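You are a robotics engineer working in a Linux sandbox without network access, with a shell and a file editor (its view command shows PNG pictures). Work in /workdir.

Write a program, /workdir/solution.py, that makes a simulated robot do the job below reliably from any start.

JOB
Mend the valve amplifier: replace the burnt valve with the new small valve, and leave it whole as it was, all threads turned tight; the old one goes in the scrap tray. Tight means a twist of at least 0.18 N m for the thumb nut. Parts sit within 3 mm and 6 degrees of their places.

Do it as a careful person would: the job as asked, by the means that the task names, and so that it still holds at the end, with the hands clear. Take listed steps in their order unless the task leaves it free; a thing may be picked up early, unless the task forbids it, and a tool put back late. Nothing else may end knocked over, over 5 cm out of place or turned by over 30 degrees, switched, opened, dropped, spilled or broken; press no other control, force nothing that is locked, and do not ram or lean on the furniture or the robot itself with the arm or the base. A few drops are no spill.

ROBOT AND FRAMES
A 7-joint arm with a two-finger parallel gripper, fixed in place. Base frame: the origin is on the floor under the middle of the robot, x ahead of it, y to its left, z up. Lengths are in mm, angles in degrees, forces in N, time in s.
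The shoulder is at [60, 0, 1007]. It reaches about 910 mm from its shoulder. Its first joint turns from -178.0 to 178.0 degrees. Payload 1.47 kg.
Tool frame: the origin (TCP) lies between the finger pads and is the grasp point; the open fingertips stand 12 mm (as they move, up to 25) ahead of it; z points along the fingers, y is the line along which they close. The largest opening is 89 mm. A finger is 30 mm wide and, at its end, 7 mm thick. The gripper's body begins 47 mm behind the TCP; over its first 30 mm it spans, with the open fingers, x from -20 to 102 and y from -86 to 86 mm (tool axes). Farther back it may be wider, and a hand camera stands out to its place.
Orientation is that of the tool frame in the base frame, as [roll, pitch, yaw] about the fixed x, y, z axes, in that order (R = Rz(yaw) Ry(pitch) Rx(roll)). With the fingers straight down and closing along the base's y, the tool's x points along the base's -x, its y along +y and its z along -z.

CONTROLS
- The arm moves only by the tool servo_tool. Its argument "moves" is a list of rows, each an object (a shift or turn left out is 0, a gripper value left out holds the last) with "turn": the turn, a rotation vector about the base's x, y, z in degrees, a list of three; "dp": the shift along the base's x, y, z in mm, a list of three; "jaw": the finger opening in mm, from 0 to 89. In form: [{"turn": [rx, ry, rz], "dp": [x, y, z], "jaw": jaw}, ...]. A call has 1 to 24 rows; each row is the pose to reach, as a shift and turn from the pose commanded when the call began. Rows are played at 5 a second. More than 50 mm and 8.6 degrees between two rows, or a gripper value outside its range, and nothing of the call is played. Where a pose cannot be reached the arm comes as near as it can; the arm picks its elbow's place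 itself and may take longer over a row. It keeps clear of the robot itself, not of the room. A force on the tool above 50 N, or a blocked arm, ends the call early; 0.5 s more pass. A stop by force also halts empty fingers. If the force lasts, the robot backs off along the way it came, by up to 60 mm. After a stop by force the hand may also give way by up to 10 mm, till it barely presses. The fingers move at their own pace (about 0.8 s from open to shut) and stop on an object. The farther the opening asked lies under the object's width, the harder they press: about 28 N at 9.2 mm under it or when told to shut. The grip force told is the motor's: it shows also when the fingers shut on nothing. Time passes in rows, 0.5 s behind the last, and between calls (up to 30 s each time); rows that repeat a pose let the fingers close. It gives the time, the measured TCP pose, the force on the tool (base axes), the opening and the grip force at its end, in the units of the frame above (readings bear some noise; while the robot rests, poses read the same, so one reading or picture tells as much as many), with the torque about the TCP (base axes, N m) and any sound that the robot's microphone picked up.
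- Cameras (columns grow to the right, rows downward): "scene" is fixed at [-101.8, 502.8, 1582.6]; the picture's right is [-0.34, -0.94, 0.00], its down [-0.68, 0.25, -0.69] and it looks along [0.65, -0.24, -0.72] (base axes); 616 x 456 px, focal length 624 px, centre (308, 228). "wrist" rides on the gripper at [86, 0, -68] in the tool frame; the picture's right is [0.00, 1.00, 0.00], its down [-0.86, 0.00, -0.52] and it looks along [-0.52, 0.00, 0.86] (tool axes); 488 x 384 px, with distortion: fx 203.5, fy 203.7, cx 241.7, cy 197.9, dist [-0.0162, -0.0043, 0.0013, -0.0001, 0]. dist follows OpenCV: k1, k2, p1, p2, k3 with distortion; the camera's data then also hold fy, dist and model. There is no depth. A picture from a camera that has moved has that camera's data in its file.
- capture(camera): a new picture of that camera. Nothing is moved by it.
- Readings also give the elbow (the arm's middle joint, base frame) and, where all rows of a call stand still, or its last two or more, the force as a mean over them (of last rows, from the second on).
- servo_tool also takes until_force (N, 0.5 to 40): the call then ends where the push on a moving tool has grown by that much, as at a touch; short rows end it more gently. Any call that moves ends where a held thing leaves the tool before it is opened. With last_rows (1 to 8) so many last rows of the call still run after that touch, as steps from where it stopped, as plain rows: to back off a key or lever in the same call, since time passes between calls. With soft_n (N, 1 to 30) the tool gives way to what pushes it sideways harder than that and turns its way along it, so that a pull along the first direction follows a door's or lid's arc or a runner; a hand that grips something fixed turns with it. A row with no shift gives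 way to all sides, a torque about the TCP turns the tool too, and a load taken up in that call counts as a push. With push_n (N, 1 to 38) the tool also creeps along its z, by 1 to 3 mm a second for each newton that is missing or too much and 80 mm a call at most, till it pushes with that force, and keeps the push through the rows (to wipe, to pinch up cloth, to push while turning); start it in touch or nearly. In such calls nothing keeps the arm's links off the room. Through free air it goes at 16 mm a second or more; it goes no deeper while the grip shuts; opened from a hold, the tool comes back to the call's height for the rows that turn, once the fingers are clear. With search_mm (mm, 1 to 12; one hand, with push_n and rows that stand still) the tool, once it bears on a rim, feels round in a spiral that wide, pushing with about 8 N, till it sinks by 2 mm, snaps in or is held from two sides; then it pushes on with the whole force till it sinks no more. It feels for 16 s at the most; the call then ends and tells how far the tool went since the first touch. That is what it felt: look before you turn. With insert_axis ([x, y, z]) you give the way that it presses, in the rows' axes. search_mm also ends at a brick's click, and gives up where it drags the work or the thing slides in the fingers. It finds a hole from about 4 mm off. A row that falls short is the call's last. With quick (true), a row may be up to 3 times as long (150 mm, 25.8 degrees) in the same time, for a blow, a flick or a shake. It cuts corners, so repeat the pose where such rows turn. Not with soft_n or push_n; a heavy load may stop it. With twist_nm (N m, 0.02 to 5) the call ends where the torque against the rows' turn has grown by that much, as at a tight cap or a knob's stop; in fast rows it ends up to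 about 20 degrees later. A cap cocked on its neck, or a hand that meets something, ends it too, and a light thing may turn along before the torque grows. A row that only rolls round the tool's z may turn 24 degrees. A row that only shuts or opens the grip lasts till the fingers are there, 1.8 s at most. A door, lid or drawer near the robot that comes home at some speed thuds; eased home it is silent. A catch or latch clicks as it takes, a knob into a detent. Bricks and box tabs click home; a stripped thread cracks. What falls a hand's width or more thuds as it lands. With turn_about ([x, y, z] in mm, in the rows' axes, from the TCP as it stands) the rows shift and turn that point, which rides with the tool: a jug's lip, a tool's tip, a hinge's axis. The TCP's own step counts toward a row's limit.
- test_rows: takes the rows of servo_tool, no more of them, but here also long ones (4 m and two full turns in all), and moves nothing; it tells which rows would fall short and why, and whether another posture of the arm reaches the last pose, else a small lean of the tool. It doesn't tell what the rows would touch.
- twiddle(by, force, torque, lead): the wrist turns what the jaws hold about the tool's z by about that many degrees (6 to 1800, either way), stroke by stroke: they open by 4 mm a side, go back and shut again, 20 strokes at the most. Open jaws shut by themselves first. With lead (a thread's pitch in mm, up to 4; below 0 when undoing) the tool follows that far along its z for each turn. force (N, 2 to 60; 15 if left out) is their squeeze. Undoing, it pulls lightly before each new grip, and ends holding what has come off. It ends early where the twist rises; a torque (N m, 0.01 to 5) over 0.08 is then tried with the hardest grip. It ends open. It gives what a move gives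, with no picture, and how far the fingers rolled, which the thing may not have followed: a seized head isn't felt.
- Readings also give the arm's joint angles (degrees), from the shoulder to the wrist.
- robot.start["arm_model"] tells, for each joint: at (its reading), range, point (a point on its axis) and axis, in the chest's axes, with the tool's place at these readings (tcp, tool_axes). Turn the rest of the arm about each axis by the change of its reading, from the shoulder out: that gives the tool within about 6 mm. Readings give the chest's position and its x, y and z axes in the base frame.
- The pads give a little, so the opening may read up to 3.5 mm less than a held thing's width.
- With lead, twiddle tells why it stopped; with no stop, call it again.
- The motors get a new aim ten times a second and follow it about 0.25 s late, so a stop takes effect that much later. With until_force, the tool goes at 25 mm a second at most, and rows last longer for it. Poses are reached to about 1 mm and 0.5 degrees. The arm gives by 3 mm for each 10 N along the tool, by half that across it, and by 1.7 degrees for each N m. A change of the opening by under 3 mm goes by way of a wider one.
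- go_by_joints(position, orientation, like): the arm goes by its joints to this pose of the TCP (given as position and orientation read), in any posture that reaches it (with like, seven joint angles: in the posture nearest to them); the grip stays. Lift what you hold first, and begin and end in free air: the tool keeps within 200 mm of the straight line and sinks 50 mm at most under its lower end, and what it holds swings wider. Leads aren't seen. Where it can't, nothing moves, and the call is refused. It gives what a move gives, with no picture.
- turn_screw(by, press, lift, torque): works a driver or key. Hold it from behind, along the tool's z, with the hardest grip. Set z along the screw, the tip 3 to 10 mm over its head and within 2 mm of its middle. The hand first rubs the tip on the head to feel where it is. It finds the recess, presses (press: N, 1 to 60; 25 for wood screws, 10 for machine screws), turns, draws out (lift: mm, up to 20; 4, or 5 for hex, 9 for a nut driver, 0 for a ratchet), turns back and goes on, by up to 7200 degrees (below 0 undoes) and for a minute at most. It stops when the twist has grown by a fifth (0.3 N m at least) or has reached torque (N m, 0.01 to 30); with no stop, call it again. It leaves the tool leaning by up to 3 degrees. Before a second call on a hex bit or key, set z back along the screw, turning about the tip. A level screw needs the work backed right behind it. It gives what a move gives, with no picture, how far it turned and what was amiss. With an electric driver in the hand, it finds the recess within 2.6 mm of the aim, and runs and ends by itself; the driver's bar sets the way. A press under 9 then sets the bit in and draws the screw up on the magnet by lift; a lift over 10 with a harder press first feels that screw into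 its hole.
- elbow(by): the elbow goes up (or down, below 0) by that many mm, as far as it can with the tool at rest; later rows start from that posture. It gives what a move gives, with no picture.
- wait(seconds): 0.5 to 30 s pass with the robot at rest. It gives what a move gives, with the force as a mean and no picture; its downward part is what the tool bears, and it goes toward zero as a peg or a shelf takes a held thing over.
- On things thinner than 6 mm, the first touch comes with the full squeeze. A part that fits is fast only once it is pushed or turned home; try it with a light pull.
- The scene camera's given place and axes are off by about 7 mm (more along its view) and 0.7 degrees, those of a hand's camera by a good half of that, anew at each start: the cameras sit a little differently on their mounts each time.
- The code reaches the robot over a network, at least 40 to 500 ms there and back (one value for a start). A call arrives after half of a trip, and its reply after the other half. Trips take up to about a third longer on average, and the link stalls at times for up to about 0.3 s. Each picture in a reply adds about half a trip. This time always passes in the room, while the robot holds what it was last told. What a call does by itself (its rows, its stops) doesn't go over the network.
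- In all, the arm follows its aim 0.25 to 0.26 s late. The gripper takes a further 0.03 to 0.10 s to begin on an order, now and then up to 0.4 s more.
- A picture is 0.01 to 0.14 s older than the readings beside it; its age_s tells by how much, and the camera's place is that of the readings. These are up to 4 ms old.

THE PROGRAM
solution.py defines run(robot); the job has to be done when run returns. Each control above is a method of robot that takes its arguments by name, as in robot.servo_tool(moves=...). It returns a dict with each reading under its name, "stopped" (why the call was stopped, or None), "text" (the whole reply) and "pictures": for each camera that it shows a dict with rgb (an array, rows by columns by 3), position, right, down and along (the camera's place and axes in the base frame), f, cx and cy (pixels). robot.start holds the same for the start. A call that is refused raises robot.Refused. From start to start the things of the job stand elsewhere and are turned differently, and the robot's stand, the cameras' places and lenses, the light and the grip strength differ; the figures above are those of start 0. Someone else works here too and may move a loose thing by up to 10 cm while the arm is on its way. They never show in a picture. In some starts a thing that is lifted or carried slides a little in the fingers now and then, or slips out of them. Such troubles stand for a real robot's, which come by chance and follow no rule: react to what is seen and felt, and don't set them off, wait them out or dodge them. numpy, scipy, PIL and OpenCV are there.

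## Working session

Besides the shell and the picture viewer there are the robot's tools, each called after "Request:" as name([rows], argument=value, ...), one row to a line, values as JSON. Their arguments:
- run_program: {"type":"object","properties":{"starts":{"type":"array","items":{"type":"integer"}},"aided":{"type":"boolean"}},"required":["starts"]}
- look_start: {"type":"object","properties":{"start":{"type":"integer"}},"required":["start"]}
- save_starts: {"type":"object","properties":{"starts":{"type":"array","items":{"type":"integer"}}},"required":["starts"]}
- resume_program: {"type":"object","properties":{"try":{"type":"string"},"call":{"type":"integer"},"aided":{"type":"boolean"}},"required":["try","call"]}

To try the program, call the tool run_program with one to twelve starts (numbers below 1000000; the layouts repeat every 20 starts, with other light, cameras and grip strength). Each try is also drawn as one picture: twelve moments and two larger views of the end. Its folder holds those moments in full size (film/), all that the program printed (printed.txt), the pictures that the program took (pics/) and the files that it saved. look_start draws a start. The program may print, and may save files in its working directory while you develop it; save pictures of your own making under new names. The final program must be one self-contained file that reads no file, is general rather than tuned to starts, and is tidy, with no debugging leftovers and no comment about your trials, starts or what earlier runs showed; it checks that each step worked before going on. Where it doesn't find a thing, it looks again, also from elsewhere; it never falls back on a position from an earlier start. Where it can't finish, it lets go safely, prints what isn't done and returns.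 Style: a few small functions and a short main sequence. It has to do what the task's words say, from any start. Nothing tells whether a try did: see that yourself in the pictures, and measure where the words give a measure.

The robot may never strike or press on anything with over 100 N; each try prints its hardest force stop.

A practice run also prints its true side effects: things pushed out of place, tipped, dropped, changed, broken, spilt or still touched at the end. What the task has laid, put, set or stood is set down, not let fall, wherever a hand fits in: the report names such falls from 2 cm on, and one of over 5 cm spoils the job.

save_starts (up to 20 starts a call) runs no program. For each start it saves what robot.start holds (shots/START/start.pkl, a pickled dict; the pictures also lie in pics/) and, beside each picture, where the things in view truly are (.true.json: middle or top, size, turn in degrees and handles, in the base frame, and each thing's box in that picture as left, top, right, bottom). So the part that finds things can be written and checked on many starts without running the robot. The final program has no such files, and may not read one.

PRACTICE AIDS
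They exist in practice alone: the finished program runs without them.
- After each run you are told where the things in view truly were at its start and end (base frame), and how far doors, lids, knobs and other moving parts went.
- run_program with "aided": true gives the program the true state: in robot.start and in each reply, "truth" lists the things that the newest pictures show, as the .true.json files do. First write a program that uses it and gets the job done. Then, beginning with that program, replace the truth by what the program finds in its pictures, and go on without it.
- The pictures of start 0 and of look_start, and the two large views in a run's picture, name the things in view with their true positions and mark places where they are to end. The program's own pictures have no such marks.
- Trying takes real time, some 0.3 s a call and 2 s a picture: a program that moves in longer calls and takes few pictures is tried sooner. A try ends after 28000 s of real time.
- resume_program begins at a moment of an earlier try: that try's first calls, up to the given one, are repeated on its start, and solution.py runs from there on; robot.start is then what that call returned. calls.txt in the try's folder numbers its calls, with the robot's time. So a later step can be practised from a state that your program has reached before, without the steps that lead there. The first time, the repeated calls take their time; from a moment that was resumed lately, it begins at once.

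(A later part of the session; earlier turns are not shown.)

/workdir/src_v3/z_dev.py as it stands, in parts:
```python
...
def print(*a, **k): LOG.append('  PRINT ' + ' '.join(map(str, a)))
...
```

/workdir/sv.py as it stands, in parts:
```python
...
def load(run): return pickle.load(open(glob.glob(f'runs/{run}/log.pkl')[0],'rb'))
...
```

Request:
run_program(starts=[100,101,102,103,104,105,106,107,108,109,110,111])

```text
start 100: the program ran to its end; ended at 1133 s after 549 calls; force stops 0; side effects: none; picture: runs/039_start100/film.png
truly, at the start (base frame, mm): valve amplifier middle [506.0, 400.0, 819.0], turned -46.0 degrees; valve cage middle [485.0, 380.0, 838.0], turned -46.0 degrees; tall valve middle [485.0, 380.0, 838.0], turned -46.0 degrees; tall valve middle [513.0, 352.0, 838.0], turned -46.0 degrees; small valve middle [365.0, 520.0, 777.0], turned -57.0 degrees; shield can middle [458.0, 409.0, 833.0], turned -46.0 degrees; thumb nut middle [432.0, 435.0, 884.0], turned -46.0 degrees; thumb nut middle [538.0, 326.0, 884.0], turned -46.0 degrees; scrap top [749.0, 307.0, 754.0], turned -53.0 degrees
truly, at the end (base frame, mm): valve amplifier middle [505.0, 399.0, 819.0], turned -46.0 degrees; valve cage middle [485.0, 379.0, 838.0], turned -46.0 degrees; tall valve middle [485.0, 379.0, 838.0], turned -46.0 degrees; tall valve middle [513.0, 351.0, 838.0], turned -46.0 degrees; shield can middle [457.0, 408.0, 833.0], turned -49.0 degrees; thumb nut middle [432.0, 434.0, 884.0], turned 142.0 degrees; thumb nut middle [538.0, 325.0, 884.0], turned 162.0 degrees; burnt valve middle [754.0, 308.0, 781.0], turned 115.0 degrees; scrap top [750.0, 307.0, 754.0], turned -53.0 degrees
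truly, parts that move: white disc case lid turns from 0 (shut) to 170 (open) degrees: -0 at the start, -0 to -0 on the way, -0 at the end
Done.

start 101: the program ran to its end; ended at 1288 s after 564 calls; force stops 0; side effects: none; picture: runs/039_start101/film.png
truly, at the start (base frame, mm): valve amplifier middle [418.0, 350.0, 819.0], turned -52.0 degrees; valve cage middle [396.0, 333.0, 838.0], turned -52.0 degrees; small valve middle [519.0, 475.0, 777.0], turned 48.0 degrees; shield can middle [371.0, 364.0, 833.0], turned -52.0 degrees; thumb nut middle [349.0, 392.0, 884.0], turned -52.0 degrees; thumb nut middle [443.0, 273.0, 884.0], turned -52.0 degrees; scrap top [572.0, 187.0, 754.0], turned -84.0 degrees; scrap tray middle [572.0, 187.0, 764.0], turned -84.0 degrees
truly, at the end (base frame, mm): valve amplifier middle [417.0, 349.0, 819.0], turned -52.0 degrees; valve cage middle [393.0, 332.0, 838.0], turned -52.0 degrees; thumb nut middle [348.0, 391.0, 884.0], turned 149.0 degrees; thumb nut middle [442.0, 272.0, 884.0], turned 134.0 degrees; burnt valve middle [572.0, 189.0, 781.0], turned -160.0 degrees; scrap top [572.0, 187.0, 754.0], turned -84.0 degrees; scrap tray middle [572.0, 187.0, 764.0], turned -84.0 degrees
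truly, parts that move: black disc case lid turns from 0 (shut) to 170 (open) degrees: -0 at the start, -0 to -0 on the way, -0 at the end
Trouble: the fingers met something over the cage.
Done.

start 102: the program ran to its end; ended at 1123 s after 531 calls; force stops 0; side effects: none; picture: runs/039_start102/film.png
truly, at the start (base frame, mm): valve amplifier middle [488.0, 361.0, 819.0], turned -60.0 degrees; valve cage middle [464.0, 347.0, 838.0], turned -60.0 degrees; small valve middle [286.0, 540.0, 777.0], turned 94.0 degrees; shield can middle [444.0, 382.0, 833.0], turned -60.0 degrees; thumb nut middle [426.0, 413.0, 884.0], turned -60.0 degrees; thumb nut middle [502.0, 281.0, 884.0], turned -60.0 degrees; scrap top [628.0, 165.0, 754.0], turned -65.0 degrees
truly, at the end (base frame, mm): valve amplifier middle [488.0, 361.0, 819.0], turned -60.0 degrees; valve cage middle [464.0, 347.0, 838.0], turned -59.0 degrees; shield can middle [444.0, 381.0, 833.0], turned -93.0 degrees; thumb nut middle [425.0, 413.0, 884.0], turned 135.0 degrees; thumb nut middle [502.0, 281.0, 884.0], turned 54.0 degrees; burnt valve middle [626.0, 164.0, 781.0], turned -164.0 degrees; scrap top [628.0, 165.0, 754.0], turned -65.0 degrees; scrap tray middle [628.0, 165.0, 764.0], turned -65.0 degrees; amplifier leaflet middle [643.0, 532.0, 883.0], turned -49.0 degrees
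Done.

start 103: the program ran to its end; ended at 1137 s after 563 calls; force stops 0; side effects: none; picture: runs/039_start103/film.png
truly, at the start (base frame, mm): valve amplifier middle [470.0, 401.0, 819.0], turned 7.0 degrees; valve cage middle [473.0, 373.0, 838.0], turned 7.0 degrees; small valve middle [351.0, 526.0, 777.0], turned -61.0 degrees; thumb nut middle [398.0, 364.0, 884.0], turned 7.0 degrees; thumb nut middle [549.0, 382.0, 884.0], turned 7.0 degrees; scrap top [638.0, 226.0, 754.0], turned -64.0 degrees; scrap tray middle [638.0, 226.0, 764.0], turned -64.0 degrees; amplifier leaflet middle [638.0, 585.0, 883.0], turned -44.0 degrees
truly, at the end (base frame, mm): valve amplifier middle [470.0, 400.0, 819.0], turned 7.0 degrees; valve cage middle [473.0, 373.0, 838.0], turned 7.0 degrees; thumb nut middle [398.0, 364.0, 884.0], turned -173.0 degrees; thumb nut middle [549.0, 382.0, 884.0], turned -164.0 degrees; burnt valve middle [636.0, 225.0, 781.0], turned 21.0 degrees; scrap top [638.0, 226.0, 754.0], turned -64.0 degrees; scrap tray middle [638.0, 226.0, 764.0], turned -64.0 degrees
Trouble: the thumb nut is not between the fingers.
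Done.

start 104: the program ran to its end; ended at 1336 s after 554 calls; force stops 0; side effects: none; picture: runs/039_start104/film.png
truly, at the start (base frame, mm): valve amplifier middle [380.0, 437.0, 819.0], turned -44.0 degrees; valve cage middle [360.0, 417.0, 838.0], turned -44.0 degrees; small valve middle [280.0, 611.0, 760.0], turned 112.0 degrees; shield can middle [332.0, 445.0, 833.0], turned -44.0 degrees; thumb nut middle [306.0, 470.0, 884.0], turned -44.0 degrees; thumb nut middle [414.0, 364.0, 884.0], turned -44.0 degrees; scrap top [565.0, 276.0, 754.0], turned -65.0 degrees; valve holder middle [219.0, 582.0, 762.0], turned -69.0 degrees
truly, at the end (base frame, mm): valve amplifier middle [378.0, 436.0, 819.0], turned -44.0 degrees; valve cage middle [359.0, 415.0, 838.0], turned -44.0 degrees; thumb nut middle [304.0, 468.0, 884.0], turned 144.0 degrees; thumb nut middle [414.0, 363.0, 884.0], turned 148.0 degrees; burnt valve middle [563.0, 275.0, 781.0], turned -151.0 degrees; scrap top [565.0, 276.0, 754.0], turned -65.0 degrees; amplifier leaflet middle [502.0, 614.0, 883.0], turned -44.0 degrees; scrap tray middle [565.0, 276.0, 764.0], turned -65.0 degrees
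truly, parts that move: disc writer lid turns from 0 (shut) to 100 (open) degrees: -0 at the start, -0 to -0 on the way, -0 at the end; white disc case lid turns from 0 (shut) to 170 (open) degrees: -0 at the start, -0 to -0 on the way, -0 at the end; black disc case lid turns from 0 (shut) to 170 (open) degrees: -0 at the start, -0 to -0 on the way, -0 at the end
Done.

start 105: the program ran to its end; ended at 1079 s after 537 calls; force stops 0; side effects: none; picture: runs/039_start105/film.png
truly, at the start (base frame, mm): valve amplifier middle [410.0, 373.0, 819.0], turned -37.0 degrees; valve cage middle [393.0, 350.0, 838.0], turned -37.0 degrees; small valve middle [253.0, 666.0, 777.0], turned 122.0 degrees; shield can middle [361.0, 375.0, 833.0], turned -37.0 degrees; thumb nut middle [332.0, 397.0, 884.0], turned -37.0 degrees; thumb nut middle [453.0, 304.0, 884.0], turned -37.0 degrees; scrap top [545.0, 203.0, 754.0], turned -67.0 degrees; valve holder middle [277.0, 558.0, 762.0], turned -71.0 degrees
truly, at the end (base frame, mm): valve amplifier middle [409.0, 372.0, 819.0], turned -38.0 degrees; valve cage middle [392.0, 351.0, 838.0], turned -38.0 degrees; shield can middle [361.0, 374.0, 833.0], turned -20.0 degrees; thumb nut middle [332.0, 397.0, 884.0], turned 144.0 degrees; thumb nut middle [452.0, 303.0, 884.0], turned 155.0 degrees; burnt valve middle [546.0, 203.0, 781.0], turned 23.0 degrees; scrap top [545.0, 203.0, 754.0], turned -67.0 degrees; scrap tray middle [545.0, 203.0, 764.0], turned -67.0 degrees; amplifier leaflet middle [532.0, 590.0, 883.0], turned -45.0 degrees
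truly, parts that move: disc writer lid turns from 0 (shut) to 100 (open) degrees: -0 at the start, -0 to -0 on the way, -0 at the end; disc write button slides from 0 (shut) to 2 (open) mm: -0 at the start, -0 to -0 on the way, -0 at the end
Done.

start 106: the program ran to its end; ended at 1202 s after 602 calls; force stops 0; side effects: none; picture: runs/039_start106/film.png
truly, at the start (base frame, mm): valve amplifier middle [357.0, -460.0, 819.0], turned -136.0 degrees; valve cage middle [338.0, -440.0, 838.0], turned -136.0 degrees; small valve middle [592.0, -405.0, 760.0], turned -138.0 degrees; shield can middle [366.0, -412.0, 833.0], turned -136.0 degrees; thumb nut middle [392.0, -387.0, 884.0], turned -136.0 degrees; thumb nut middle [283.0, -493.0, 884.0], turned -136.0 degrees; scrap top [223.0, -711.0, 754.0], turned -164.0 degrees
truly, at the end (base frame, mm): valve amplifier middle [357.0, -459.0, 819.0], turned -136.0 degrees; valve cage middle [338.0, -438.0, 838.0], turned -136.0 degrees; tall valve middle [308.0, -467.0, 838.0], turned -136.0 degrees; thumb nut middle [392.0, -386.0, 884.0], turned 53.0 degrees; thumb nut middle [282.0, -492.0, 884.0], turned 82.0 degrees; burnt valve middle [224.0, -712.0, 781.0], turned -122.0 degrees; scrap top [223.0, -711.0, 754.0], turned -164.0 degrees
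truly, parts that move: disc write button slides from 0 (shut) to 2 (open) mm: -0 at the start, -0 to -0 on the way, -0 at the end; disc writer lid turns from 0 (shut) to 100 (open) degrees: -0 at the start, -0 to -0 on the way, -0 at the end; white disc case lid turns from 0 (shut) to 170 (open) degrees: -0 at the start, -0 to -0 on the way, -0 at the end; black disc case lid turns from 0 (shut) to 170 (open) degrees: -0 at the start, -0 to -0 on the way, -0 at the end
Trouble: the thumb nut is not between the fingers.
Done.

start 107: the program ran to its end; ended at 1194 s after 548 calls; force stops 0; side effects: none; picture: runs/039_start107/film.png
truly, at the start (base frame, mm): valve amplifier middle [525.0, 406.0, 819.0], turned -34.0 degrees; valve cage middle [509.0, 383.0, 838.0], turned -34.0 degrees; tall valve middle [509.0, 383.0, 838.0], turned -34.0 degrees; tall valve middle [543.0, 360.0, 838.0], turned -34.0 degrees; small valve middle [413.0, 514.0, 777.0], turned 180.0 degrees; shield can middle [476.0, 405.0, 833.0], turned -34.0 degrees; thumb nut middle [446.0, 425.0, 884.0], turned -34.0 degrees; thumb nut middle [573.0, 341.0, 884.0], turned -34.0 degrees; scrap top [679.0, 205.0, 754.0], turned -61.0 degrees
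truly, at the end (base frame, mm): valve amplifier middle [525.0, 406.0, 819.0], turned -34.0 degrees; valve cage middle [509.0, 383.0, 838.0], turned -34.0 degrees; shield can middle [476.0, 405.0, 833.0], turned -19.0 degrees; thumb nut middle [446.0, 424.0, 884.0], turned 155.0 degrees; thumb nut middle [572.0, 340.0, 884.0], turned 151.0 degrees; burnt valve middle [678.0, 207.0, 781.0], turned 18.0 degrees; scrap top [679.0, 205.0, 754.0], turned -61.0 degrees; scrap tray middle [679.0, 205.0, 764.0], turned -61.0 degrees
Trouble: the shield can slipped out of the fingers.
Done.

start 108: the program ran to its end; ended at 1223 s after 553 calls; force stops 0; side effects: none; picture: runs/039_start108/film.png
truly, at the start (base frame, mm): valve amplifier middle [230.0, 351.0, 819.0], turned -39.0 degrees; valve cage middle [212.0, 329.0, 838.0], turned -39.0 degrees; small valve middle [214.0, 630.0, 777.0], turned -54.0 degrees; thumb nut middle [153.0, 377.0, 884.0], turned -39.0 degrees; thumb nut middle [271.0, 282.0, 884.0], turned -39.0 degrees; scrap top [509.0, 266.0, 754.0], turned -74.0 degrees; valve holder middle [119.0, 483.0, 762.0], turned -41.0 degrees; amplifier leaflet middle [472.0, 576.0, 883.0], turned -46.0 degrees
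truly, at the end (base frame, mm): valve amplifier middle [229.0, 350.0, 819.0], turned -39.0 degrees; valve cage middle [212.0, 328.0, 838.0], turned -39.0 degrees; shield can middle [180.0, 354.0, 833.0], turned -40.0 degrees; thumb nut middle [152.0, 376.0, 884.0], turned 155.0 degrees; thumb nut middle [271.0, 281.0, 884.0], turned 159.0 degrees; burnt valve middle [507.0, 266.0, 781.0], turned -149.0 degrees; scrap top [509.0, 266.0, 754.0], turned -74.0 degrees; amplifier leaflet middle [472.0, 576.0, 883.0], turned -46.0 degrees; scrap tray middle [509.0, 266.0, 764.0], turned -74.0 degrees
truly, parts that move: disc write button slides from 0 (shut) to 2 (open) mm: -0 at the start, -0 to -0 on the way, -0 at the end; right charger spring contact slides from 0 (shut) to 4 (open) mm: -0 at the start, -0 to -0 on the way, -0 at the end; disc writer lid turns from 0 (shut) to 100 (open) degrees: -0 at the start, -0 to -0 on the way, -0 at the end; left charger spring contact slides from 0 (shut) to 4 (open) mm: -0 at the start, -0 to -0 on the way, -0 at the end
Done.

start 109: the program ran to its end; ended at 1152 s after 574 calls; force stops 0; side effects: none; picture: runs/039_start109/film.png
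truly, at the start (base frame, mm): valve amplifier middle [438.0, 403.0, 819.0], turned -55.0 degrees; valve cage middle [415.0, 387.0, 838.0], turned -55.0 degrees; small valve middle [372.0, 530.0, 761.0], turned -57.0 degrees; shield can middle [393.0, 420.0, 833.0], turned -55.0 degrees; thumb nut middle [372.0, 449.0, 884.0], turned -55.0 degrees; thumb nut middle [458.0, 324.0, 884.0], turned -55.0 degrees; scrap top [604.0, 253.0, 754.0], turned -23.0 degrees; valve holder middle [291.0, 515.0, 762.0], turned -58.0 degrees; orange patch lead middle [-15.0, 718.0, 754.0]; orange jack plug middle [72.0, 771.0, 757.0], turned -45.0 degrees; orange jack plug middle [38.0, 805.0, 757.0], turned -45.0 degrees
truly, at the end (base frame, mm): valve amplifier middle [437.0, 402.0, 819.0], turned -55.0 degrees; valve cage middle [413.0, 386.0, 838.0], turned -55.0 degrees; thumb nut middle [371.0, 448.0, 884.0], turned 138.0 degrees; thumb nut middle [458.0, 324.0, 884.0], turned 135.0 degrees; burnt valve middle [604.0, 252.0, 781.0], turned -155.0 degrees; scrap top [604.0, 253.0, 754.0], turned -23.0 degrees; scrap tray middle [604.0, 253.0, 764.0], turned -23.0 degrees
Done.

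start 110: the program ran to its end; ended at 1053 s after 539 calls; force stops 0; side effects: none; picture: runs/039_start110/film.png
truly, at the start (base frame, mm): valve amplifier middle [622.0, 11.0, 819.0], turned -95.0 degrees; valve cage middle [594.0, 13.0, 838.0], turned -95.0 degrees; tall valve middle [594.0, 13.0, 838.0], turned -95.0 degrees; small valve middle [735.0, -67.0, 777.0], turned -83.0 degrees; shield can middle [597.0, 53.0, 833.0], turned -95.0 degrees; thumb nut middle [600.0, 89.0, 884.0], turned -95.0 degrees; thumb nut middle [587.0, -62.0, 884.0], turned -95.0 degrees; scrap top [733.0, -233.0, 754.0], turned -113.0 degrees
truly, at the end (base frame, mm): valve amplifier middle [621.0, 11.0, 819.0], turned -95.0 degrees; valve cage middle [593.0, 13.0, 838.0], turned -95.0 degrees; thumb nut middle [600.0, 89.0, 884.0], turned 107.0 degrees; thumb nut middle [587.0, -63.0, 884.0], turned 95.0 degrees; burnt valve middle [733.0, -234.0, 781.0], turned 161.0 degrees; scrap top [733.0, -233.0, 754.0], turned -113.0 degrees
truly, parts that move: black disc case lid turns from 0 (shut) to 170 (open) degrees: -0 at the start, -0 to -0 on the way, -0 at the end
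Trouble: the fingers met something over the cage.
Done.

start 111: the program ran to its end; ended at 1193 s after 534 calls; force stops 0; side effects: none; picture: runs/039_start111/film.png
truly, at the start (base frame, mm): valve amplifier middle [207.0, 453.0, 819.0], turned -47.0 degrees; valve cage middle [187.0, 433.0, 838.0], turned -47.0 degrees; small valve middle [346.0, 581.0, 777.0], turned -86.0 degrees; thumb nut middle [135.0, 488.0, 884.0], turned -47.0 degrees; thumb nut middle [239.0, 378.0, 884.0], turned -47.0 degrees; scrap top [624.0, 263.0, 754.0], turned -44.0 degrees
truly, at the end (base frame, mm): valve amplifier middle [207.0, 452.0, 819.0], turned -46.0 degrees; valve cage middle [187.0, 434.0, 838.0], turned -46.0 degrees; thumb nut middle [134.0, 488.0, 884.0], turned 153.0 degrees; thumb nut middle [239.0, 378.0, 884.0], turned 147.0 degrees; burnt valve middle [624.0, 261.0, 781.0], turned 170.0 degrees; scrap top [624.0, 263.0, 754.0], turned -44.0 degrees; valve holder middle [281.0, 556.0, 762.0], turned -36.0 degrees; amplifier leaflet middle [533.0, 590.0, 883.0], turned -45.0 degrees
truly, parts that move: black disc case lid turns from 0 (shut) to 170 (open) degrees: -0 at the start, -0 to -0 on the way, -0 at the end; disc write button slides from 0 (shut) to 2 (open) mm: -0 at the start, -0 to -0 on the way, -0 at the end
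Done.
```

View /workdir/runs/039_start107/film.png

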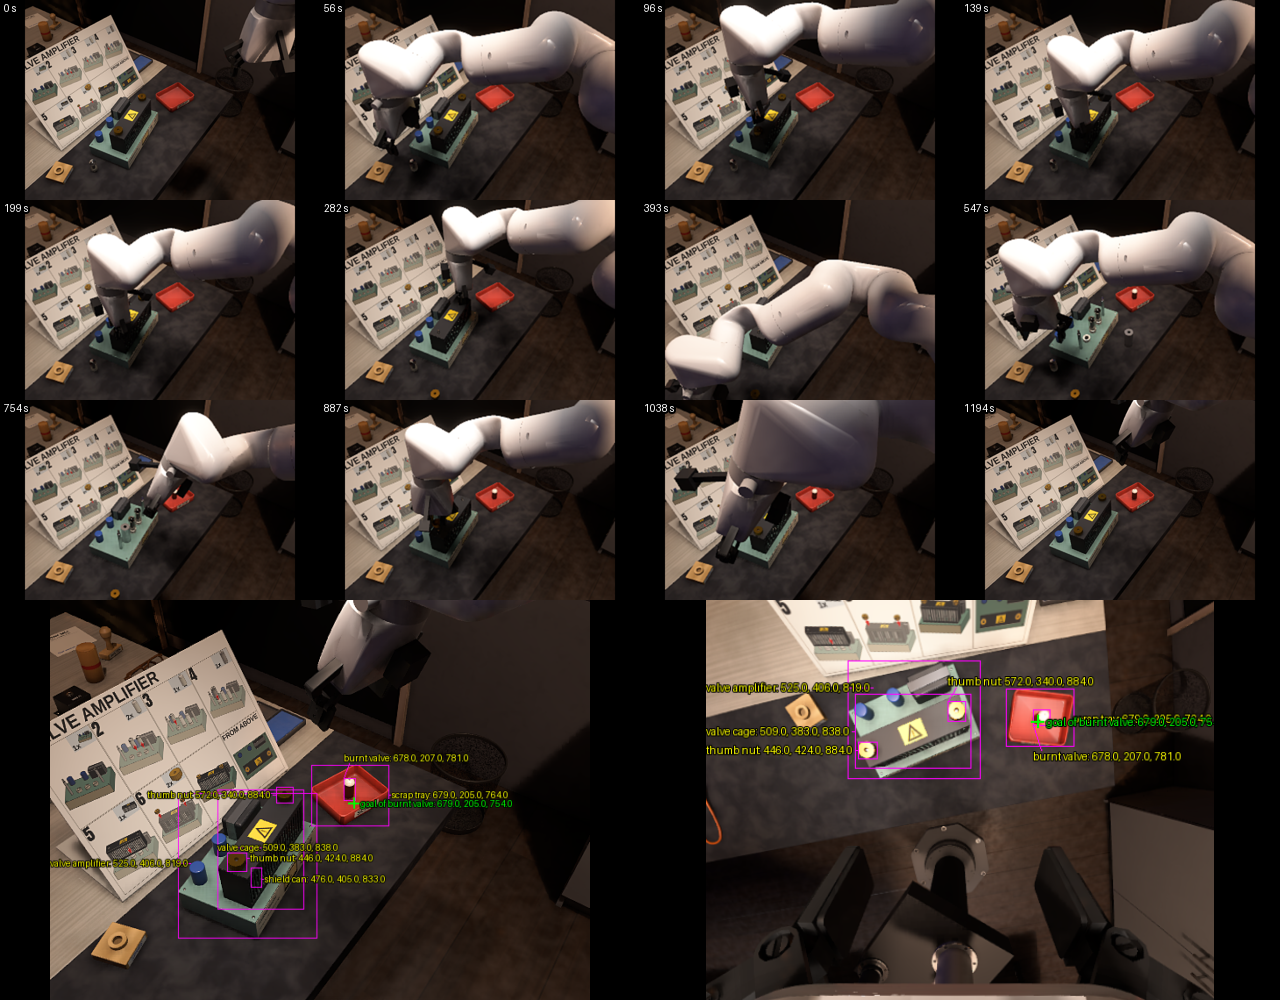

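```bash
cd /workdir && ls runs/039_start107 runs/039_start107/film && ls runs/039_start107/pics | wc -l && head -c 1500 runs/039_start107/calls.txt
```

```text
runs/039_start107:
calls.txt
film
film.png
pics
printed.txt
solution.py

runs/039_start107/film:
00_0s.png
01_56s.png
02_96s.png
03_139s.png
04_199s.png
05_282s.png
06_393s.png
07_547s.png
08_754s.png
09_887s.png
10_1038s.png
11_1194s.png
116
1 1.1 s servo_tool
2 4.8 s go_by_joints
3 6.4 s servo_tool
4 6.7 s capture
5 10.6 s servo_tool
6 10.9 s capture
7 14.7 s servo_tool
8 15.0 s capture
9 18.8 s servo_tool
10 19.2 s capture
11 23.0 s servo_tool
12 23.3 s capture
13 43.5 s servo_tool
14 43.9 s capture
15 46.2 s servo_tool
16 46.6 s capture
17 49.0 s servo_tool
18 49.3 s capture
19 51.6 s servo_tool
20 52.0 s capture
21 56.0 s servo_tool
22 56.4 s capture
23 57.9 s servo_tool
24 61.8 s servo_tool
25 62.1 s capture
26 63.9 s servo_tool
27 69.5 s servo_tool
28 71.8 s servo_tool
29 72.1 s capture
30 74.2 s servo_tool
31 76.5 s servo_tool
32 79.1 s go_by_joints
33 84.2 s servo_tool
34 84.5 s capture
35 86.8 s servo_tool
36 90.8 s servo_tool
37 91.1 s capture
38 96.3 s servo_tool
39 100.2 s servo_tool
40 101.8 s servo_tool
41 104.6 s servo_tool
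42 106.0 s servo_tool
43 107.1 s servo_tool
44 109.1 s servo_tool
45 111.9 s servo_tool
46 113.0 s servo_tool
47 114.6 s servo_tool
48 117.4 s servo_tool
49 118.8 s servo_tool
50 119.8 s servo_tool
51 121.4 s servo_tool
52 124.2 s servo_tool
53 125.9 s servo_tool
54 128.7 s servo_tool
55 130.1 s servo_tool
56 131.1 s servo_tool
57 132.7 s servo_tool
58 135.6 s servo_tool
59 136.6 s servo_tool
60 137.6 s servo_tool
61 139.2 s servo_tool
62 142.0 s servo_tool
63 143.4 s servo_tool
64 144.5 s servo_tool
65 145.9 s servo_tool
66 148.7 s servo_tool
67 149.7 s servo_tool
68 151.3 s servo_tool
69 154.2 s servo_tool
70 155.6 s servo_tool
71 156.6 s servo_tool
72 159.1 s servo_tool
73 16
```

```bash
cd /workdir && ls runs/039_start107/pics | head -6; cat runs/039_start107/pics/$(ls runs/039_start107/pics | grep json | sed -n 5p); echo; cat runs/039_start107/printed.txt | head
```

```text
000_scene.json
000_scene.png
000_wrist.json
000_wrist.png
005_wrist.json
005_wrist.png
{"position": [615.1, 303.8, 1044.2], "right": [-0.6363, -0.7714, 0.0031], "down": [-0.6596, 0.5461, 0.5163], "along": [-0.3999, 0.3265, -0.8564], "f": 203.5, "cx": 241.7, "cy": 197.9, "fy": 203.7, "dist": [-0.0162, -0.0043, 0.0013, -0.0001, 0], "model": "radial", "age_s": 0.047}
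Trouble: the shield can slipped out of the fingers.
Done.
```

```bash
cd /workdir && cat > sheet.py <<'EOF'
import sys, glob, json, numpy as np, cv2
# the pictures taken over the amplifier's front edge, cropped to it
rows=[]
for d in sorted(glob.glob(f'runs/{sys.argv[1]}_start*')):
    fs=sorted(glob.glob(d+'/pics/*_wrist.json'))
    js=[json.load(open(f)) for f in fs]
    # the commonest late pose is the one over the front edge
    P=np.array([j['position']+list(100*np.array(j['along'])) for j in js])
    n=(np.linalg.norm(P[:,None]-P[None],axis=-1)<12).sum(1)
    k=n.argmax(); idx=[i for i in range(len(P)) if np.linalg.norm(P[i]-P[k])<12]
    ims=[cv2.imread(fs[i][:-5]+'.png') for i in idx]
    print(d,len(idx),[fs[i].split('/')[-1][:3] for i in idx])
    rows.append((d,ims))
N=max(len(i) for _,i in rows)
out=[]
for d,ims in rows:
    ims=[cv2.resize(i[90:270,124:364],(160,120),interpolation=cv2.INTER_AREA) for i in ims[3:]]
    ims+= [np.zeros_like(ims[0])]*(N-3-len(ims))
    r=np.hstack(ims); cv2.putText(r,d[-3:],(2,14),0,0.5,(0,255,255),1); out.append(r)
cv2.imwrite('sheet.png',np.vstack(out))
EOF
python3 sheet.py 039
```

```text
runs/039_start100 10 ['048', '145', '230', '254', '276', '300', '334', '373', '409', '510']
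runs/039_start101 11 ['046', '146', '232', '254', '278', '299', '333', '371', '389', '434', '522']
runs/039_start102 10 ['046', '138', '225', '248', '272', '294', '330', '364', '401', '497']
runs/039_start103 11 ['061', '153', '235', '257', '280', '298', '333', '367', '400', '491', '513']
runs/039_start104 10 ['117', '199', '279', '301', '320', '340', '371', '405', '434', '523']
runs/039_start105 10 ['045', '138', '230', '253', '275', '295', '333', '367', '401', '495']
runs/039_start106 11 ['119', '202', '288', '312', '330', '349', '383', '418', '449', '537', '561']
runs/039_start107 11 ['048', '145', '236', '256', '277', '297', '335', '359', '391', '423', '514']
runs/039_start108 10 ['046', '146', '241', '263', '288', '312', '352', '385', '420', '519']
runs/039_start109 10 ['126', '212', '296', '317', '335', '355', '387', '419', '450', '543']
runs/039_start110 11 ['048', '141', '226', '250', '271', '294', '329', '364', '380', '421', '504']
runs/039_start111 10 ['056', '153', '236', '260', '281', '307', '345', '381', '414', '506']
```

View /workdir/sheet.png

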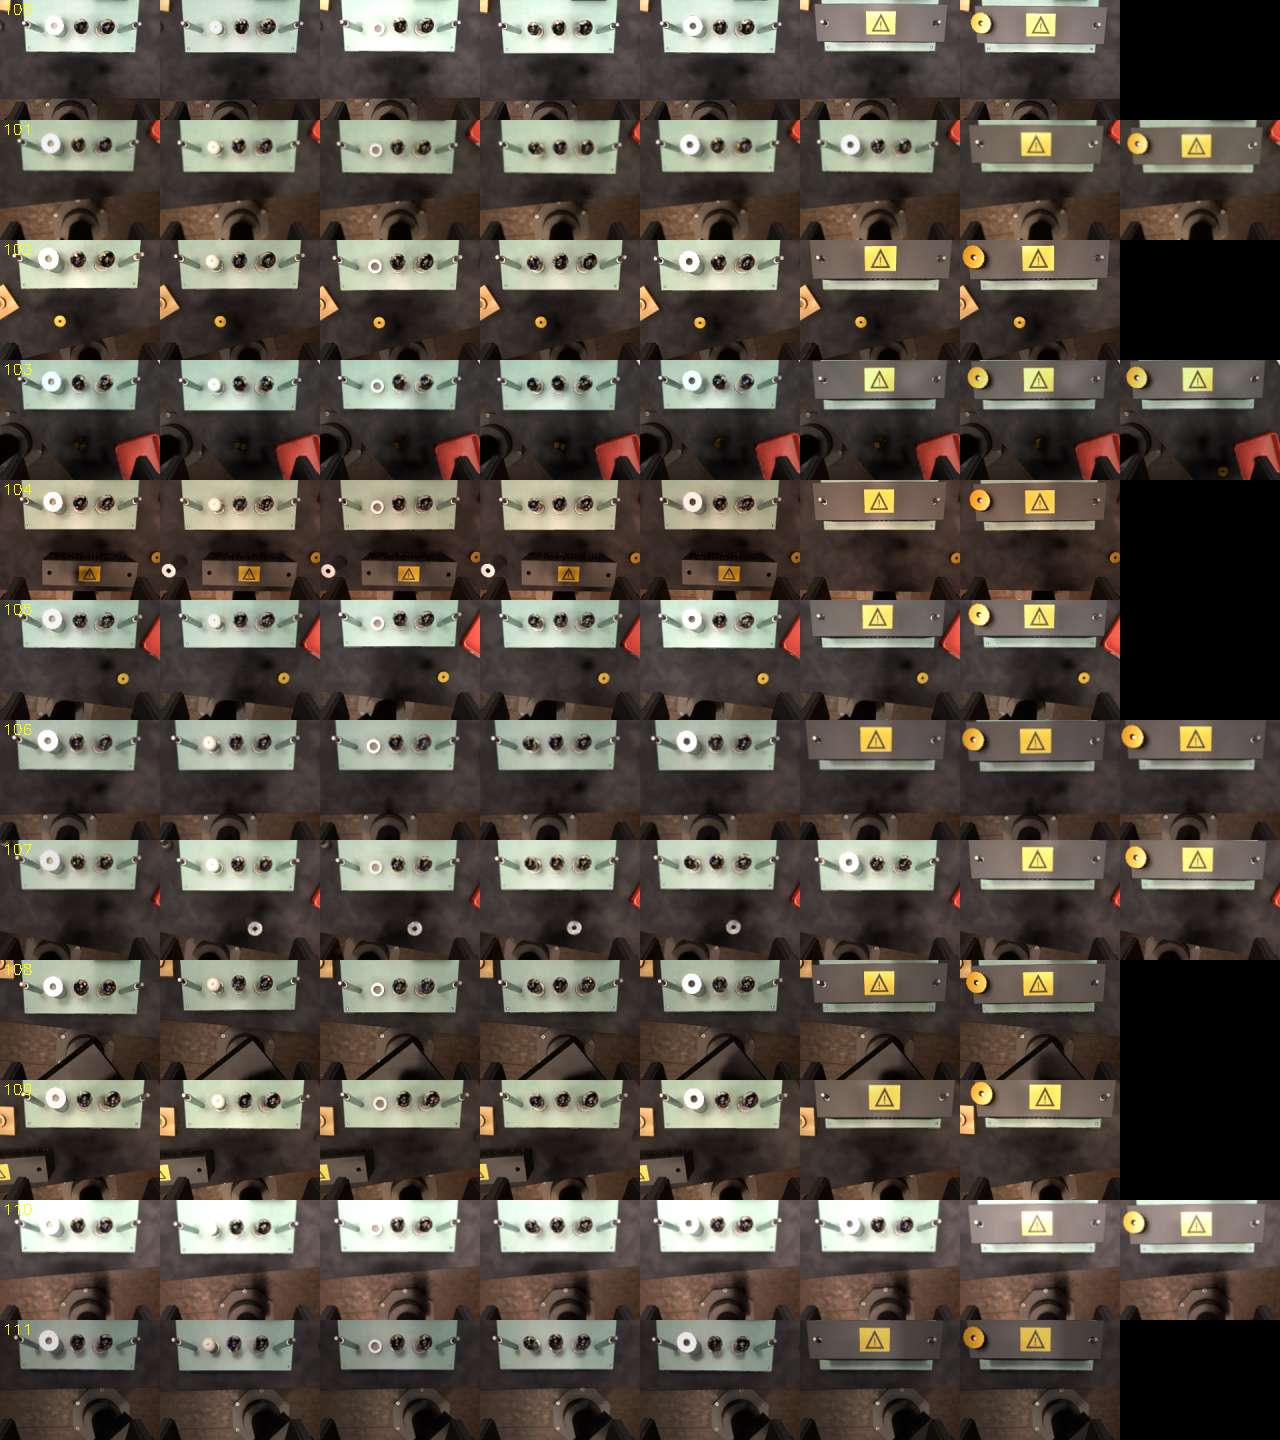

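Request:
run_program(starts=[112,113,114,115,116,117,118,119,5204,7309,31466,80217])

```text
start 112: the program ran to its end; ended at 1077 s after 551 calls; force stops 0; side effects: none; picture: runs/040_start112/film.png
truly, at the start (base frame, mm): valve amplifier middle [499.0, 490.0, 819.0], turned -13.0 degrees; valve cage middle [493.0, 462.0, 838.0], turned -13.0 degrees; small valve middle [412.0, 725.0, 777.0], turned 61.0 degrees; shield can middle [454.0, 471.0, 833.0], turned -13.0 degrees; thumb nut middle [419.0, 479.0, 884.0], turned -13.0 degrees; thumb nut middle [567.0, 446.0, 884.0], turned -13.0 degrees; scrap top [666.0, 319.0, 754.0], turned -40.0 degrees
truly, at the end (base frame, mm): valve amplifier middle [499.0, 489.0, 819.0], turned -12.0 degrees; valve cage middle [494.0, 461.0, 838.0], turned -12.0 degrees; thumb nut middle [419.0, 478.0, 884.0], turned -170.0 degrees; thumb nut middle [567.0, 446.0, 884.0], turned -179.0 degrees; burnt valve middle [667.0, 319.0, 781.0], turned 28.0 degrees; scrap top [666.0, 319.0, 754.0], turned -40.0 degrees
Done.

start 113: the program ran to its end; ended at 1114 s after 588 calls; force stops 0; side effects: none; picture: runs/040_start113/film.png
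truly, at the start (base frame, mm): valve amplifier middle [535.0, 457.0, 819.0], turned -79.0 degrees; valve cage middle [508.0, 451.0, 838.0], turned -79.0 degrees; tall valve middle [508.0, 451.0, 838.0], turned -79.0 degrees; tall valve middle [516.0, 412.0, 838.0], turned -79.0 degrees; small valve middle [367.0, 699.0, 777.0], turned -123.0 degrees; shield can middle [500.0, 491.0, 833.0], turned -79.0 degrees; thumb nut middle [493.0, 526.0, 884.0], turned -79.0 degrees; thumb nut middle [523.0, 377.0, 884.0], turned -79.0 degrees; scrap top [692.0, 268.0, 754.0], turned -72.0 degrees
truly, at the end (base frame, mm): valve amplifier middle [535.0, 457.0, 819.0], turned -79.0 degrees; valve cage middle [509.0, 450.0, 838.0], turned -79.0 degrees; thumb nut middle [493.0, 526.0, 884.0], turned 108.0 degrees; thumb nut middle [523.0, 377.0, 884.0], turned 92.0 degrees; burnt valve middle [693.0, 267.0, 781.0], turned -157.0 degrees; scrap top [692.0, 268.0, 754.0], turned -72.0 degrees
truly, parts that move: disc writer lid turns from 0 (shut) to 100 (open) degrees: -0 at the start, -0 to -0 on the way, -0 at the end
Trouble: the thumb nut is not between the fingers.
Done.

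start 114: the program ran to its end; ended at 1019 s after 508 calls; force stops 0; side effects: none; picture: runs/040_start114/film.png
truly, at the start (base frame, mm): valve amplifier middle [531.0, 444.0, 819.0], turned 2.0 degrees; valve cage middle [532.0, 416.0, 838.0], turned 2.0 degrees; tall valve middle [532.0, 416.0, 838.0], turned 2.0 degrees; tall valve middle [572.0, 417.0, 838.0], turned 2.0 degrees; small valve middle [375.0, 508.0, 777.0], turned -7.0 degrees; shield can middle [492.0, 415.0, 833.0], turned 2.0 degrees; thumb nut middle [456.0, 414.0, 884.0], turned 2.0 degrees; thumb nut middle [608.0, 418.0, 884.0], turned 2.0 degrees; scrap top [734.0, 320.0, 754.0], turned -70.0 degrees
truly, at the end (base frame, mm): valve amplifier middle [531.0, 444.0, 819.0], turned 2.0 degrees; valve cage middle [533.0, 415.0, 838.0], turned 2.0 degrees; thumb nut middle [456.0, 413.0, 884.0], turned -164.0 degrees; thumb nut middle [608.0, 418.0, 884.0], turned -164.0 degrees; burnt valve middle [737.0, 321.0, 781.0], turned 26.0 degrees; scrap top [734.0, 320.0, 754.0], turned -70.0 degrees
Done.

start 115: the program ran to its end; ended at 1057 s after 529 calls; force stops 0; side effects: none; picture: runs/040_start115/film.png
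truly, at the start (base frame, mm): valve amplifier middle [457.0, 405.0, 819.0], turned -36.0 degrees; valve cage middle [441.0, 382.0, 838.0], turned -36.0 degrees; tall valve middle [473.0, 359.0, 838.0], turned -36.0 degrees; small valve middle [322.0, 587.0, 777.0], turned 176.0 degrees; shield can middle [408.0, 406.0, 833.0], turned -36.0 degrees; thumb nut middle [379.0, 427.0, 884.0], turned -36.0 degrees; thumb nut middle [502.0, 338.0, 884.0], turned -36.0 degrees; scrap top [632.0, 269.0, 754.0], turned -38.0 degrees
truly, at the end (base frame, mm): valve amplifier middle [456.0, 404.0, 819.0], turned -36.0 degrees; valve cage middle [439.0, 381.0, 838.0], turned -36.0 degrees; tall valve middle [440.0, 381.0, 838.0], turned -36.0 degrees; shield can middle [408.0, 404.0, 833.0], turned -23.0 degrees; thumb nut middle [378.0, 425.0, 884.0], turned 157.0 degrees; thumb nut middle [502.0, 337.0, 884.0], turned 155.0 degrees; burnt valve middle [631.0, 268.0, 781.0], turned 25.0 degrees; scrap top [632.0, 269.0, 754.0], turned -38.0 degrees; scrap tray middle [632.0, 269.0, 764.0], turned -38.0 degrees
Trouble: the fingers met something over the cage.
Done.

start 116: the program ran to its end; ended at 1027 s after 506 calls; force stops 0; side effects: none; picture: runs/040_start116/film.png
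truly, at the start (base frame, mm): valve amplifier middle [372.0, 427.0, 819.0], turned -87.0 degrees; valve cage middle [344.0, 426.0, 838.0], turned -87.0 degrees; tall valve middle [344.0, 426.0, 838.0], turned -87.0 degrees; tall valve middle [347.0, 386.0, 838.0], turned -87.0 degrees; small valve middle [242.0, 667.0, 777.0], turned 75.0 degrees; shield can middle [342.0, 466.0, 833.0], turned -87.0 degrees; thumb nut middle [340.0, 502.0, 884.0], turned -87.0 degrees; thumb nut middle [349.0, 350.0, 884.0], turned -87.0 degrees; scrap top [543.0, 243.0, 754.0], turned -28.0 degrees; valve holder middle [239.0, 545.0, 762.0], turned -44.0 degrees
truly, at the end (base frame, mm): valve amplifier middle [372.0, 427.0, 819.0], turned -86.0 degrees; valve cage middle [344.0, 426.0, 838.0], turned -87.0 degrees; tall valve middle [344.0, 426.0, 838.0], turned -86.0 degrees; tall valve middle [346.0, 386.0, 838.0], turned -86.0 degrees; shield can middle [341.0, 465.0, 833.0], turned -96.0 degrees; thumb nut middle [339.0, 501.0, 884.0], turned 98.0 degrees; thumb nut middle [348.0, 350.0, 884.0], turned 17.0 degrees; burnt valve middle [542.0, 243.0, 781.0], turned -135.0 degrees; scrap top [543.0, 243.0, 754.0], turned -28.0 degrees; amplifier leaflet middle [559.0, 604.0, 883.0], turned -44.0 degrees; valve holder middle [239.0, 545.0, 762.0], turned -44.0 degrees; scrap tray middle [543.0, 243.0, 764.0], turned -28.0 degrees
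truly, parts that move: disc write button slides from 0 (shut) to 2 (open) mm: -0 at the start, -0 to -0 on the way, -0 at the end; white disc case lid turns from 0 (shut) to 170 (open) degrees: -0 at the start, -0 to -0 on the way, -0 at the end; black disc case lid turns from 0 (shut) to 170 (open) degrees: -0 at the start, -0 to -0 on the way, -0 at the end
Done.

start 117: the program ran to its end; ended at 1208 s after 551 calls; force stops 0; side effects: none; picture: runs/040_start117/film.png
truly, at the start (base frame, mm): valve amplifier middle [576.0, -50.0, 819.0], turned -95.0 degrees; valve cage middle [548.0, -48.0, 838.0], turned -95.0 degrees; tall valve middle [548.0, -48.0, 838.0], turned -95.0 degrees; tall valve middle [545.0, -88.0, 838.0], turned -95.0 degrees; small valve middle [633.0, 174.0, 777.0], turned 32.0 degrees; shield can middle [551.0, -8.0, 833.0], turned -95.0 degrees; thumb nut middle [554.0, 28.0, 884.0], turned -95.0 degrees; thumb nut middle [542.0, -124.0, 884.0], turned -95.0 degrees; scrap top [657.0, -337.0, 754.0], turned -111.0 degrees; valve holder middle [568.0, 124.0, 762.0], turned -94.0 degrees
truly, at the end (base frame, mm): valve amplifier middle [576.0, -50.0, 819.0], turned -94.0 degrees; valve cage middle [550.0, -47.0, 838.0], turned -94.0 degrees; thumb nut middle [554.0, 27.0, 884.0], turned 90.0 degrees; thumb nut middle [542.0, -124.0, 884.0], turned 146.0 degrees; burnt valve middle [658.0, -337.0, 781.0], turned 105.0 degrees; scrap top [657.0, -337.0, 754.0], turned -111.0 degrees; amplifier leaflet middle [817.0, 0.0, 883.0], turned -93.0 degrees
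truly, parts that move: white disc case lid turns from 0 (shut) to 170 (open) degrees: -0 at the start, -0 to -0 on the way, -0 at the end; black disc case lid turns from 0 (shut) to 170 (open) degrees: -0 at the start, -0 to -0 on the way, -0 at the end; disc write button slides from 0 (shut) to 2 (open) mm: -0 at the start, -0 to -0 on the way, -0 at the end
Trouble: the thumb nut is not between the fingers.
Done.

start 118: the program ran to its end; ended at 992 s after 514 calls; force stops 0; side effects: none; picture: runs/040_start118/film.png
truly, at the start (base frame, mm): valve amplifier middle [598.0, -24.0, 819.0], turned -85.0 degrees; valve cage middle [570.0, -27.0, 838.0], turned -85.0 degrees; tall valve middle [570.0, -27.0, 838.0], turned -85.0 degrees; small valve middle [713.0, 58.0, 777.0], turned -89.0 degrees; shield can middle [567.0, 13.0, 833.0], turned -85.0 degrees; thumb nut middle [563.0, 49.0, 884.0], turned -85.0 degrees; thumb nut middle [577.0, -102.0, 884.0], turned -85.0 degrees; scrap top [584.0, -235.0, 754.0], turned -95.0 degrees
truly, at the end (base frame, mm): valve amplifier middle [597.0, -24.0, 819.0], turned -85.0 degrees; valve cage middle [568.0, -26.0, 838.0], turned -85.0 degrees; thumb nut middle [562.0, 49.0, 884.0], turned 109.0 degrees; thumb nut middle [576.0, -102.0, 884.0], turned 110.0 degrees; burnt valve middle [584.0, -234.0, 781.0], turned -24.0 degrees; scrap top [584.0, -235.0, 754.0], turned -95.0 degrees; scrap tray middle [584.0, -235.0, 764.0], turned -95.0 degrees
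Done.

start 119: the program ran to its end; ended at 1029 s after 524 calls; force stops 0; side effects: none; picture: runs/040_start119/film.png
truly, at the start (base frame, mm): valve amplifier middle [387.0, 407.0, 819.0], turned -1.0 degrees; valve cage middle [387.0, 379.0, 838.0], turned -1.0 degrees; tall valve middle [387.0, 379.0, 838.0], turned -1.0 degrees; tall valve middle [427.0, 379.0, 838.0], turned -1.0 degrees; small valve middle [232.0, 578.0, 777.0], turned -166.0 degrees; shield can middle [347.0, 380.0, 833.0], turned -1.0 degrees; thumb nut middle [311.0, 380.0, 884.0], turned -1.0 degrees; thumb nut middle [463.0, 378.0, 884.0], turned -1.0 degrees; scrap top [604.0, 250.0, 754.0], turned -19.0 degrees; scrap tray middle [604.0, 250.0, 764.0], turned -19.0 degrees
truly, at the end (base frame, mm): valve amplifier middle [387.0, 407.0, 819.0], turned -1.0 degrees; valve cage middle [387.0, 379.0, 838.0], turned 0.0 degrees; tall valve middle [387.0, 379.0, 838.0], turned -1.0 degrees; tall valve middle [427.0, 378.0, 838.0], turned -1.0 degrees; shield can middle [347.0, 379.0, 833.0], turned -2.0 degrees; thumb nut middle [311.0, 379.0, 884.0], turned -176.0 degrees; thumb nut middle [463.0, 378.0, 884.0], turned -167.0 degrees; burnt valve middle [602.0, 250.0, 781.0], turned 25.0 degrees; scrap top [604.0, 250.0, 754.0], turned -19.0 degrees; scrap tray middle [604.0, 250.0, 764.0], turned -19.0 degrees
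Done.

start 5204: the program ran to its end; ended at 1123 s after 575 calls; force stops 0; side effects: none; picture: runs/040_start5204/film.png
truly, at the start (base frame, mm): valve amplifier middle [380.0, 437.0, 819.0], turned -44.0 degrees; valve cage middle [360.0, 417.0, 838.0], turned -44.0 degrees; small valve middle [280.0, 611.0, 760.0], turned 112.0 degrees; shield can middle [332.0, 445.0, 833.0], turned -44.0 degrees; thumb nut middle [306.0, 470.0, 884.0], turned -44.0 degrees; thumb nut middle [414.0, 364.0, 884.0], turned -44.0 degrees; scrap top [565.0, 276.0, 754.0], turned -65.0 degrees; valve holder middle [219.0, 582.0, 762.0], turned -69.0 degrees
truly, at the end (base frame, mm): valve amplifier middle [380.0, 437.0, 819.0], turned -45.0 degrees; valve cage middle [360.0, 417.0, 838.0], turned -45.0 degrees; thumb nut middle [306.0, 470.0, 884.0], turned 150.0 degrees; thumb nut middle [414.0, 363.0, 884.0], turned 147.0 degrees; burnt valve middle [564.0, 276.0, 781.0], turned -152.0 degrees; scrap top [565.0, 276.0, 754.0], turned -65.0 degrees; amplifier leaflet middle [502.0, 614.0, 883.0], turned -44.0 degrees; scrap tray middle [565.0, 276.0, 764.0], turned -65.0 degrees
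truly, parts that move: disc write button slides from 0 (shut) to 2 (open) mm: -0 at the start, -0 to -0 on the way, -0 at the end; black disc case lid turns from 0 (shut) to 170 (open) degrees: -0 at the start, -0 to -0 on the way, -0 at the end
Done.

start 7309: the program ran to its end; ended at 1255 s after 559 calls; force stops 0; side effects: none; picture: runs/040_start7309/film.png
truly, at the start (base frame, mm): valve amplifier middle [438.0, 403.0, 819.0], turned -55.0 degrees; valve cage middle [415.0, 387.0, 838.0], turned -55.0 degrees; tall valve middle [415.0, 387.0, 838.0], turned -55.0 degrees; tall valve middle [438.0, 354.0, 838.0], turned -55.0 degrees; small valve middle [372.0, 530.0, 761.0], turned -57.0 degrees; shield can middle [393.0, 420.0, 833.0], turned -55.0 degrees; thumb nut middle [372.0, 449.0, 884.0], turned -55.0 degrees; thumb nut middle [458.0, 324.0, 884.0], turned -55.0 degrees; scrap top [604.0, 253.0, 754.0], turned -23.0 degrees; valve holder middle [291.0, 515.0, 762.0], turned -58.0 degrees; amplifier leaflet middle [542.0, 621.0, 883.0], turned -47.0 degrees
truly, at the end (base frame, mm): valve amplifier middle [438.0, 402.0, 819.0], turned -55.0 degrees; valve cage middle [415.0, 386.0, 838.0], turned -55.0 degrees; tall valve middle [438.0, 353.0, 838.0], turned -55.0 degrees; shield can middle [392.0, 419.0, 833.0], turned -57.0 degrees; thumb nut middle [372.0, 449.0, 884.0], turned 136.0 degrees; thumb nut middle [458.0, 324.0, 884.0], turned 119.0 degrees; burnt valve middle [605.0, 252.0, 781.0], turned -156.0 degrees; scrap top [604.0, 253.0, 754.0], turned -23.0 degrees; scrap tray middle [604.0, 253.0, 764.0], turned -23.0 degrees
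truly, parts that move: disc write button slides from 0 (shut) to 2 (open) mm: -0 at the start, -0 to -0 on the way, -0 at the end
Done.

start 31466: the program ran to its end; ended at 1216 s after 595 calls; force stops 0; side effects: none; picture: runs/040_start31466/film.png
truly, at the start (base frame, mm): valve amplifier middle [357.0, -460.0, 819.0], turned -136.0 degrees; valve cage middle [337.0, -440.0, 838.0], turned -136.0 degrees; tall valve middle [337.0, -440.0, 838.0], turned -136.0 degrees; tall valve middle [309.0, -468.0, 838.0], turned -136.0 degrees; small valve middle [591.0, -405.0, 760.0], turned -138.0 degrees; shield can middle [366.0, -412.0, 833.0], turned -136.0 degrees; thumb nut middle [392.0, -387.0, 884.0], turned -136.0 degrees; thumb nut middle [283.0, -493.0, 884.0], turned -136.0 degrees; scrap top [223.0, -711.0, 754.0], turned -164.0 degrees
truly, at the end (base frame, mm): valve amplifier middle [357.0, -460.0, 819.0], turned -136.0 degrees; valve cage middle [339.0, -440.0, 838.0], turned -136.0 degrees; thumb nut middle [392.0, -387.0, 884.0], turned 45.0 degrees; thumb nut middle [283.0, -492.0, 884.0], turned 168.0 degrees; burnt valve middle [223.0, -713.0, 781.0], turned -121.0 degrees; scrap top [223.0, -711.0, 754.0], turned -164.0 degrees
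truly, parts that move: disc writer lid turns from 0 (shut) to 100 (open) degrees: -0 at the start, -0 to -0 on the way, -0 at the end; disc write button slides from 0 (shut) to 2 (open) mm: -0 at the start, -0 to -0 on the way, -0 at the end; white disc case lid turns from 0 (shut) to 170 (open) degrees: -0 at the start, -0 to -0 on the way, -0 at the end; black disc case lid turns from 0 (shut) to 170 (open) degrees: -0 at the start, -0 to -0 on the way, -0 at the end
Trouble: the thumb nut slipped out of the fingers.
Done.

start 80217: the program ran to its end; ended at 1100 s after 520 calls; force stops 0; side effects: none; picture: runs/040_start80217/film.png
truly, at the start (base frame, mm): valve amplifier middle [576.0, -50.0, 819.0], turned -95.0 degrees; valve cage middle [548.0, -48.0, 838.0], turned -95.0 degrees; tall valve middle [548.0, -48.0, 838.0], turned -95.0 degrees; tall valve middle [545.0, -88.0, 838.0], turned -95.0 degrees; small valve middle [633.0, 174.0, 777.0], turned 32.0 degrees; shield can middle [551.0, -8.0, 833.0], turned -95.0 degrees; thumb nut middle [554.0, 28.0, 884.0], turned -95.0 degrees; thumb nut middle [542.0, -124.0, 884.0], turned -95.0 degrees; scrap top [657.0, -337.0, 754.0], turned -111.0 degrees; valve holder middle [568.0, 124.0, 762.0], turned -94.0 degrees
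truly, at the end (base frame, mm): valve amplifier middle [575.0, -50.0, 819.0], turned -94.0 degrees; valve cage middle [548.0, -48.0, 838.0], turned -94.0 degrees; shield can middle [550.0, -9.0, 833.0], turned -88.0 degrees; thumb nut middle [553.0, 27.0, 884.0], turned 96.0 degrees; thumb nut middle [542.0, -124.0, 884.0], turned 98.0 degrees; burnt valve middle [658.0, -337.0, 781.0], turned 106.0 degrees; scrap top [657.0, -337.0, 754.0], turned -111.0 degrees; amplifier leaflet middle [817.0, 0.0, 883.0], turned -93.0 degrees
truly, parts that move: white disc case lid turns from 0 (shut) to 170 (open) degrees: -0 at the start, -0 to -0 on the way, -0 at the end; black disc case lid turns from 0 (shut) to 170 (open) degrees: -0 at the start, -0 to -0 on the way, -0 at the end
Done.
```

```bash
cd /workdir && cmp solution.py final_v1.py && cmp solution.py runs/040_start80217/solution.py && cmp solution.py runs/039_start100/solution.py && echo same && python3 sheet.py 040 && grep -H Trouble runs/039_*/printed.txt runs/040_*/printed.txt
```

```text
same
runs/040_start112 10 ['074', '166', '255', '276', '295', '316', '348', '381', '413', '510']
runs/040_start113 11 ['072', '170', '257', '282', '302', '321', '355', '387', '419', '440', '552']
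runs/040_start114 10 ['055', '146', '228', '249', '268', '287', '322', '355', '387', '472']
runs/040_start115 11 ['045', '142', '226', '249', '272', '295', '327', '360', '375', '407', '499']
runs/040_start116 10 ['045', '136', '217', '242', '263', '284', '318', '352', '383', '476']
runs/040_start117 11 ['046', '139', '226', '248', '269', '293', '325', '360', '391', '481', '503']
runs/040_start118 10 ['049', '145', '234', '255', '274', '295', '328', '361', '393', '484']
runs/040_start119 10 ['059', '148', '235', '257', '279', '299', '333', '365', '400', '489']
runs/040_start31466 10 ['115', '202', '313', '338', '359', '380', '414', '449', '482', '567']
runs/040_start5204 10 ['118', '204', '293', '314', '333', '352', '385', '419', '450', '539']
runs/040_start7309 10 ['117', '197', '280', '304', '326', '345', '378', '413', '443', '530']
runs/040_start80217 10 ['046', '138', '227', '248', '269', '295', '328', '364', '396', '484']
runs/039_start101/printed.txt:Trouble: the fingers met something over the cage.
runs/039_start103/printed.txt:Trouble: the thumb nut is not between the fingers.
runs/039_start106/printed.txt:Trouble: the thumb nut is not between the fingers.
runs/039_start107/printed.txt:Trouble: the shield can slipped out of the fingers.
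runs/039_start110/printed.txt:Trouble: the fingers met something over the cage.
runs/040_start113/printed.txt:Trouble: the thumb nut is not between the fingers.
runs/040_start115/printed.txt:Trouble: the fingers met something over the cage.
runs/040_start117/printed.txt:Trouble: the thumb nut is not between the fingers.
runs/040_start31466/printed.txt:Trouble: the thumb nut slipped out of the fingers.
```

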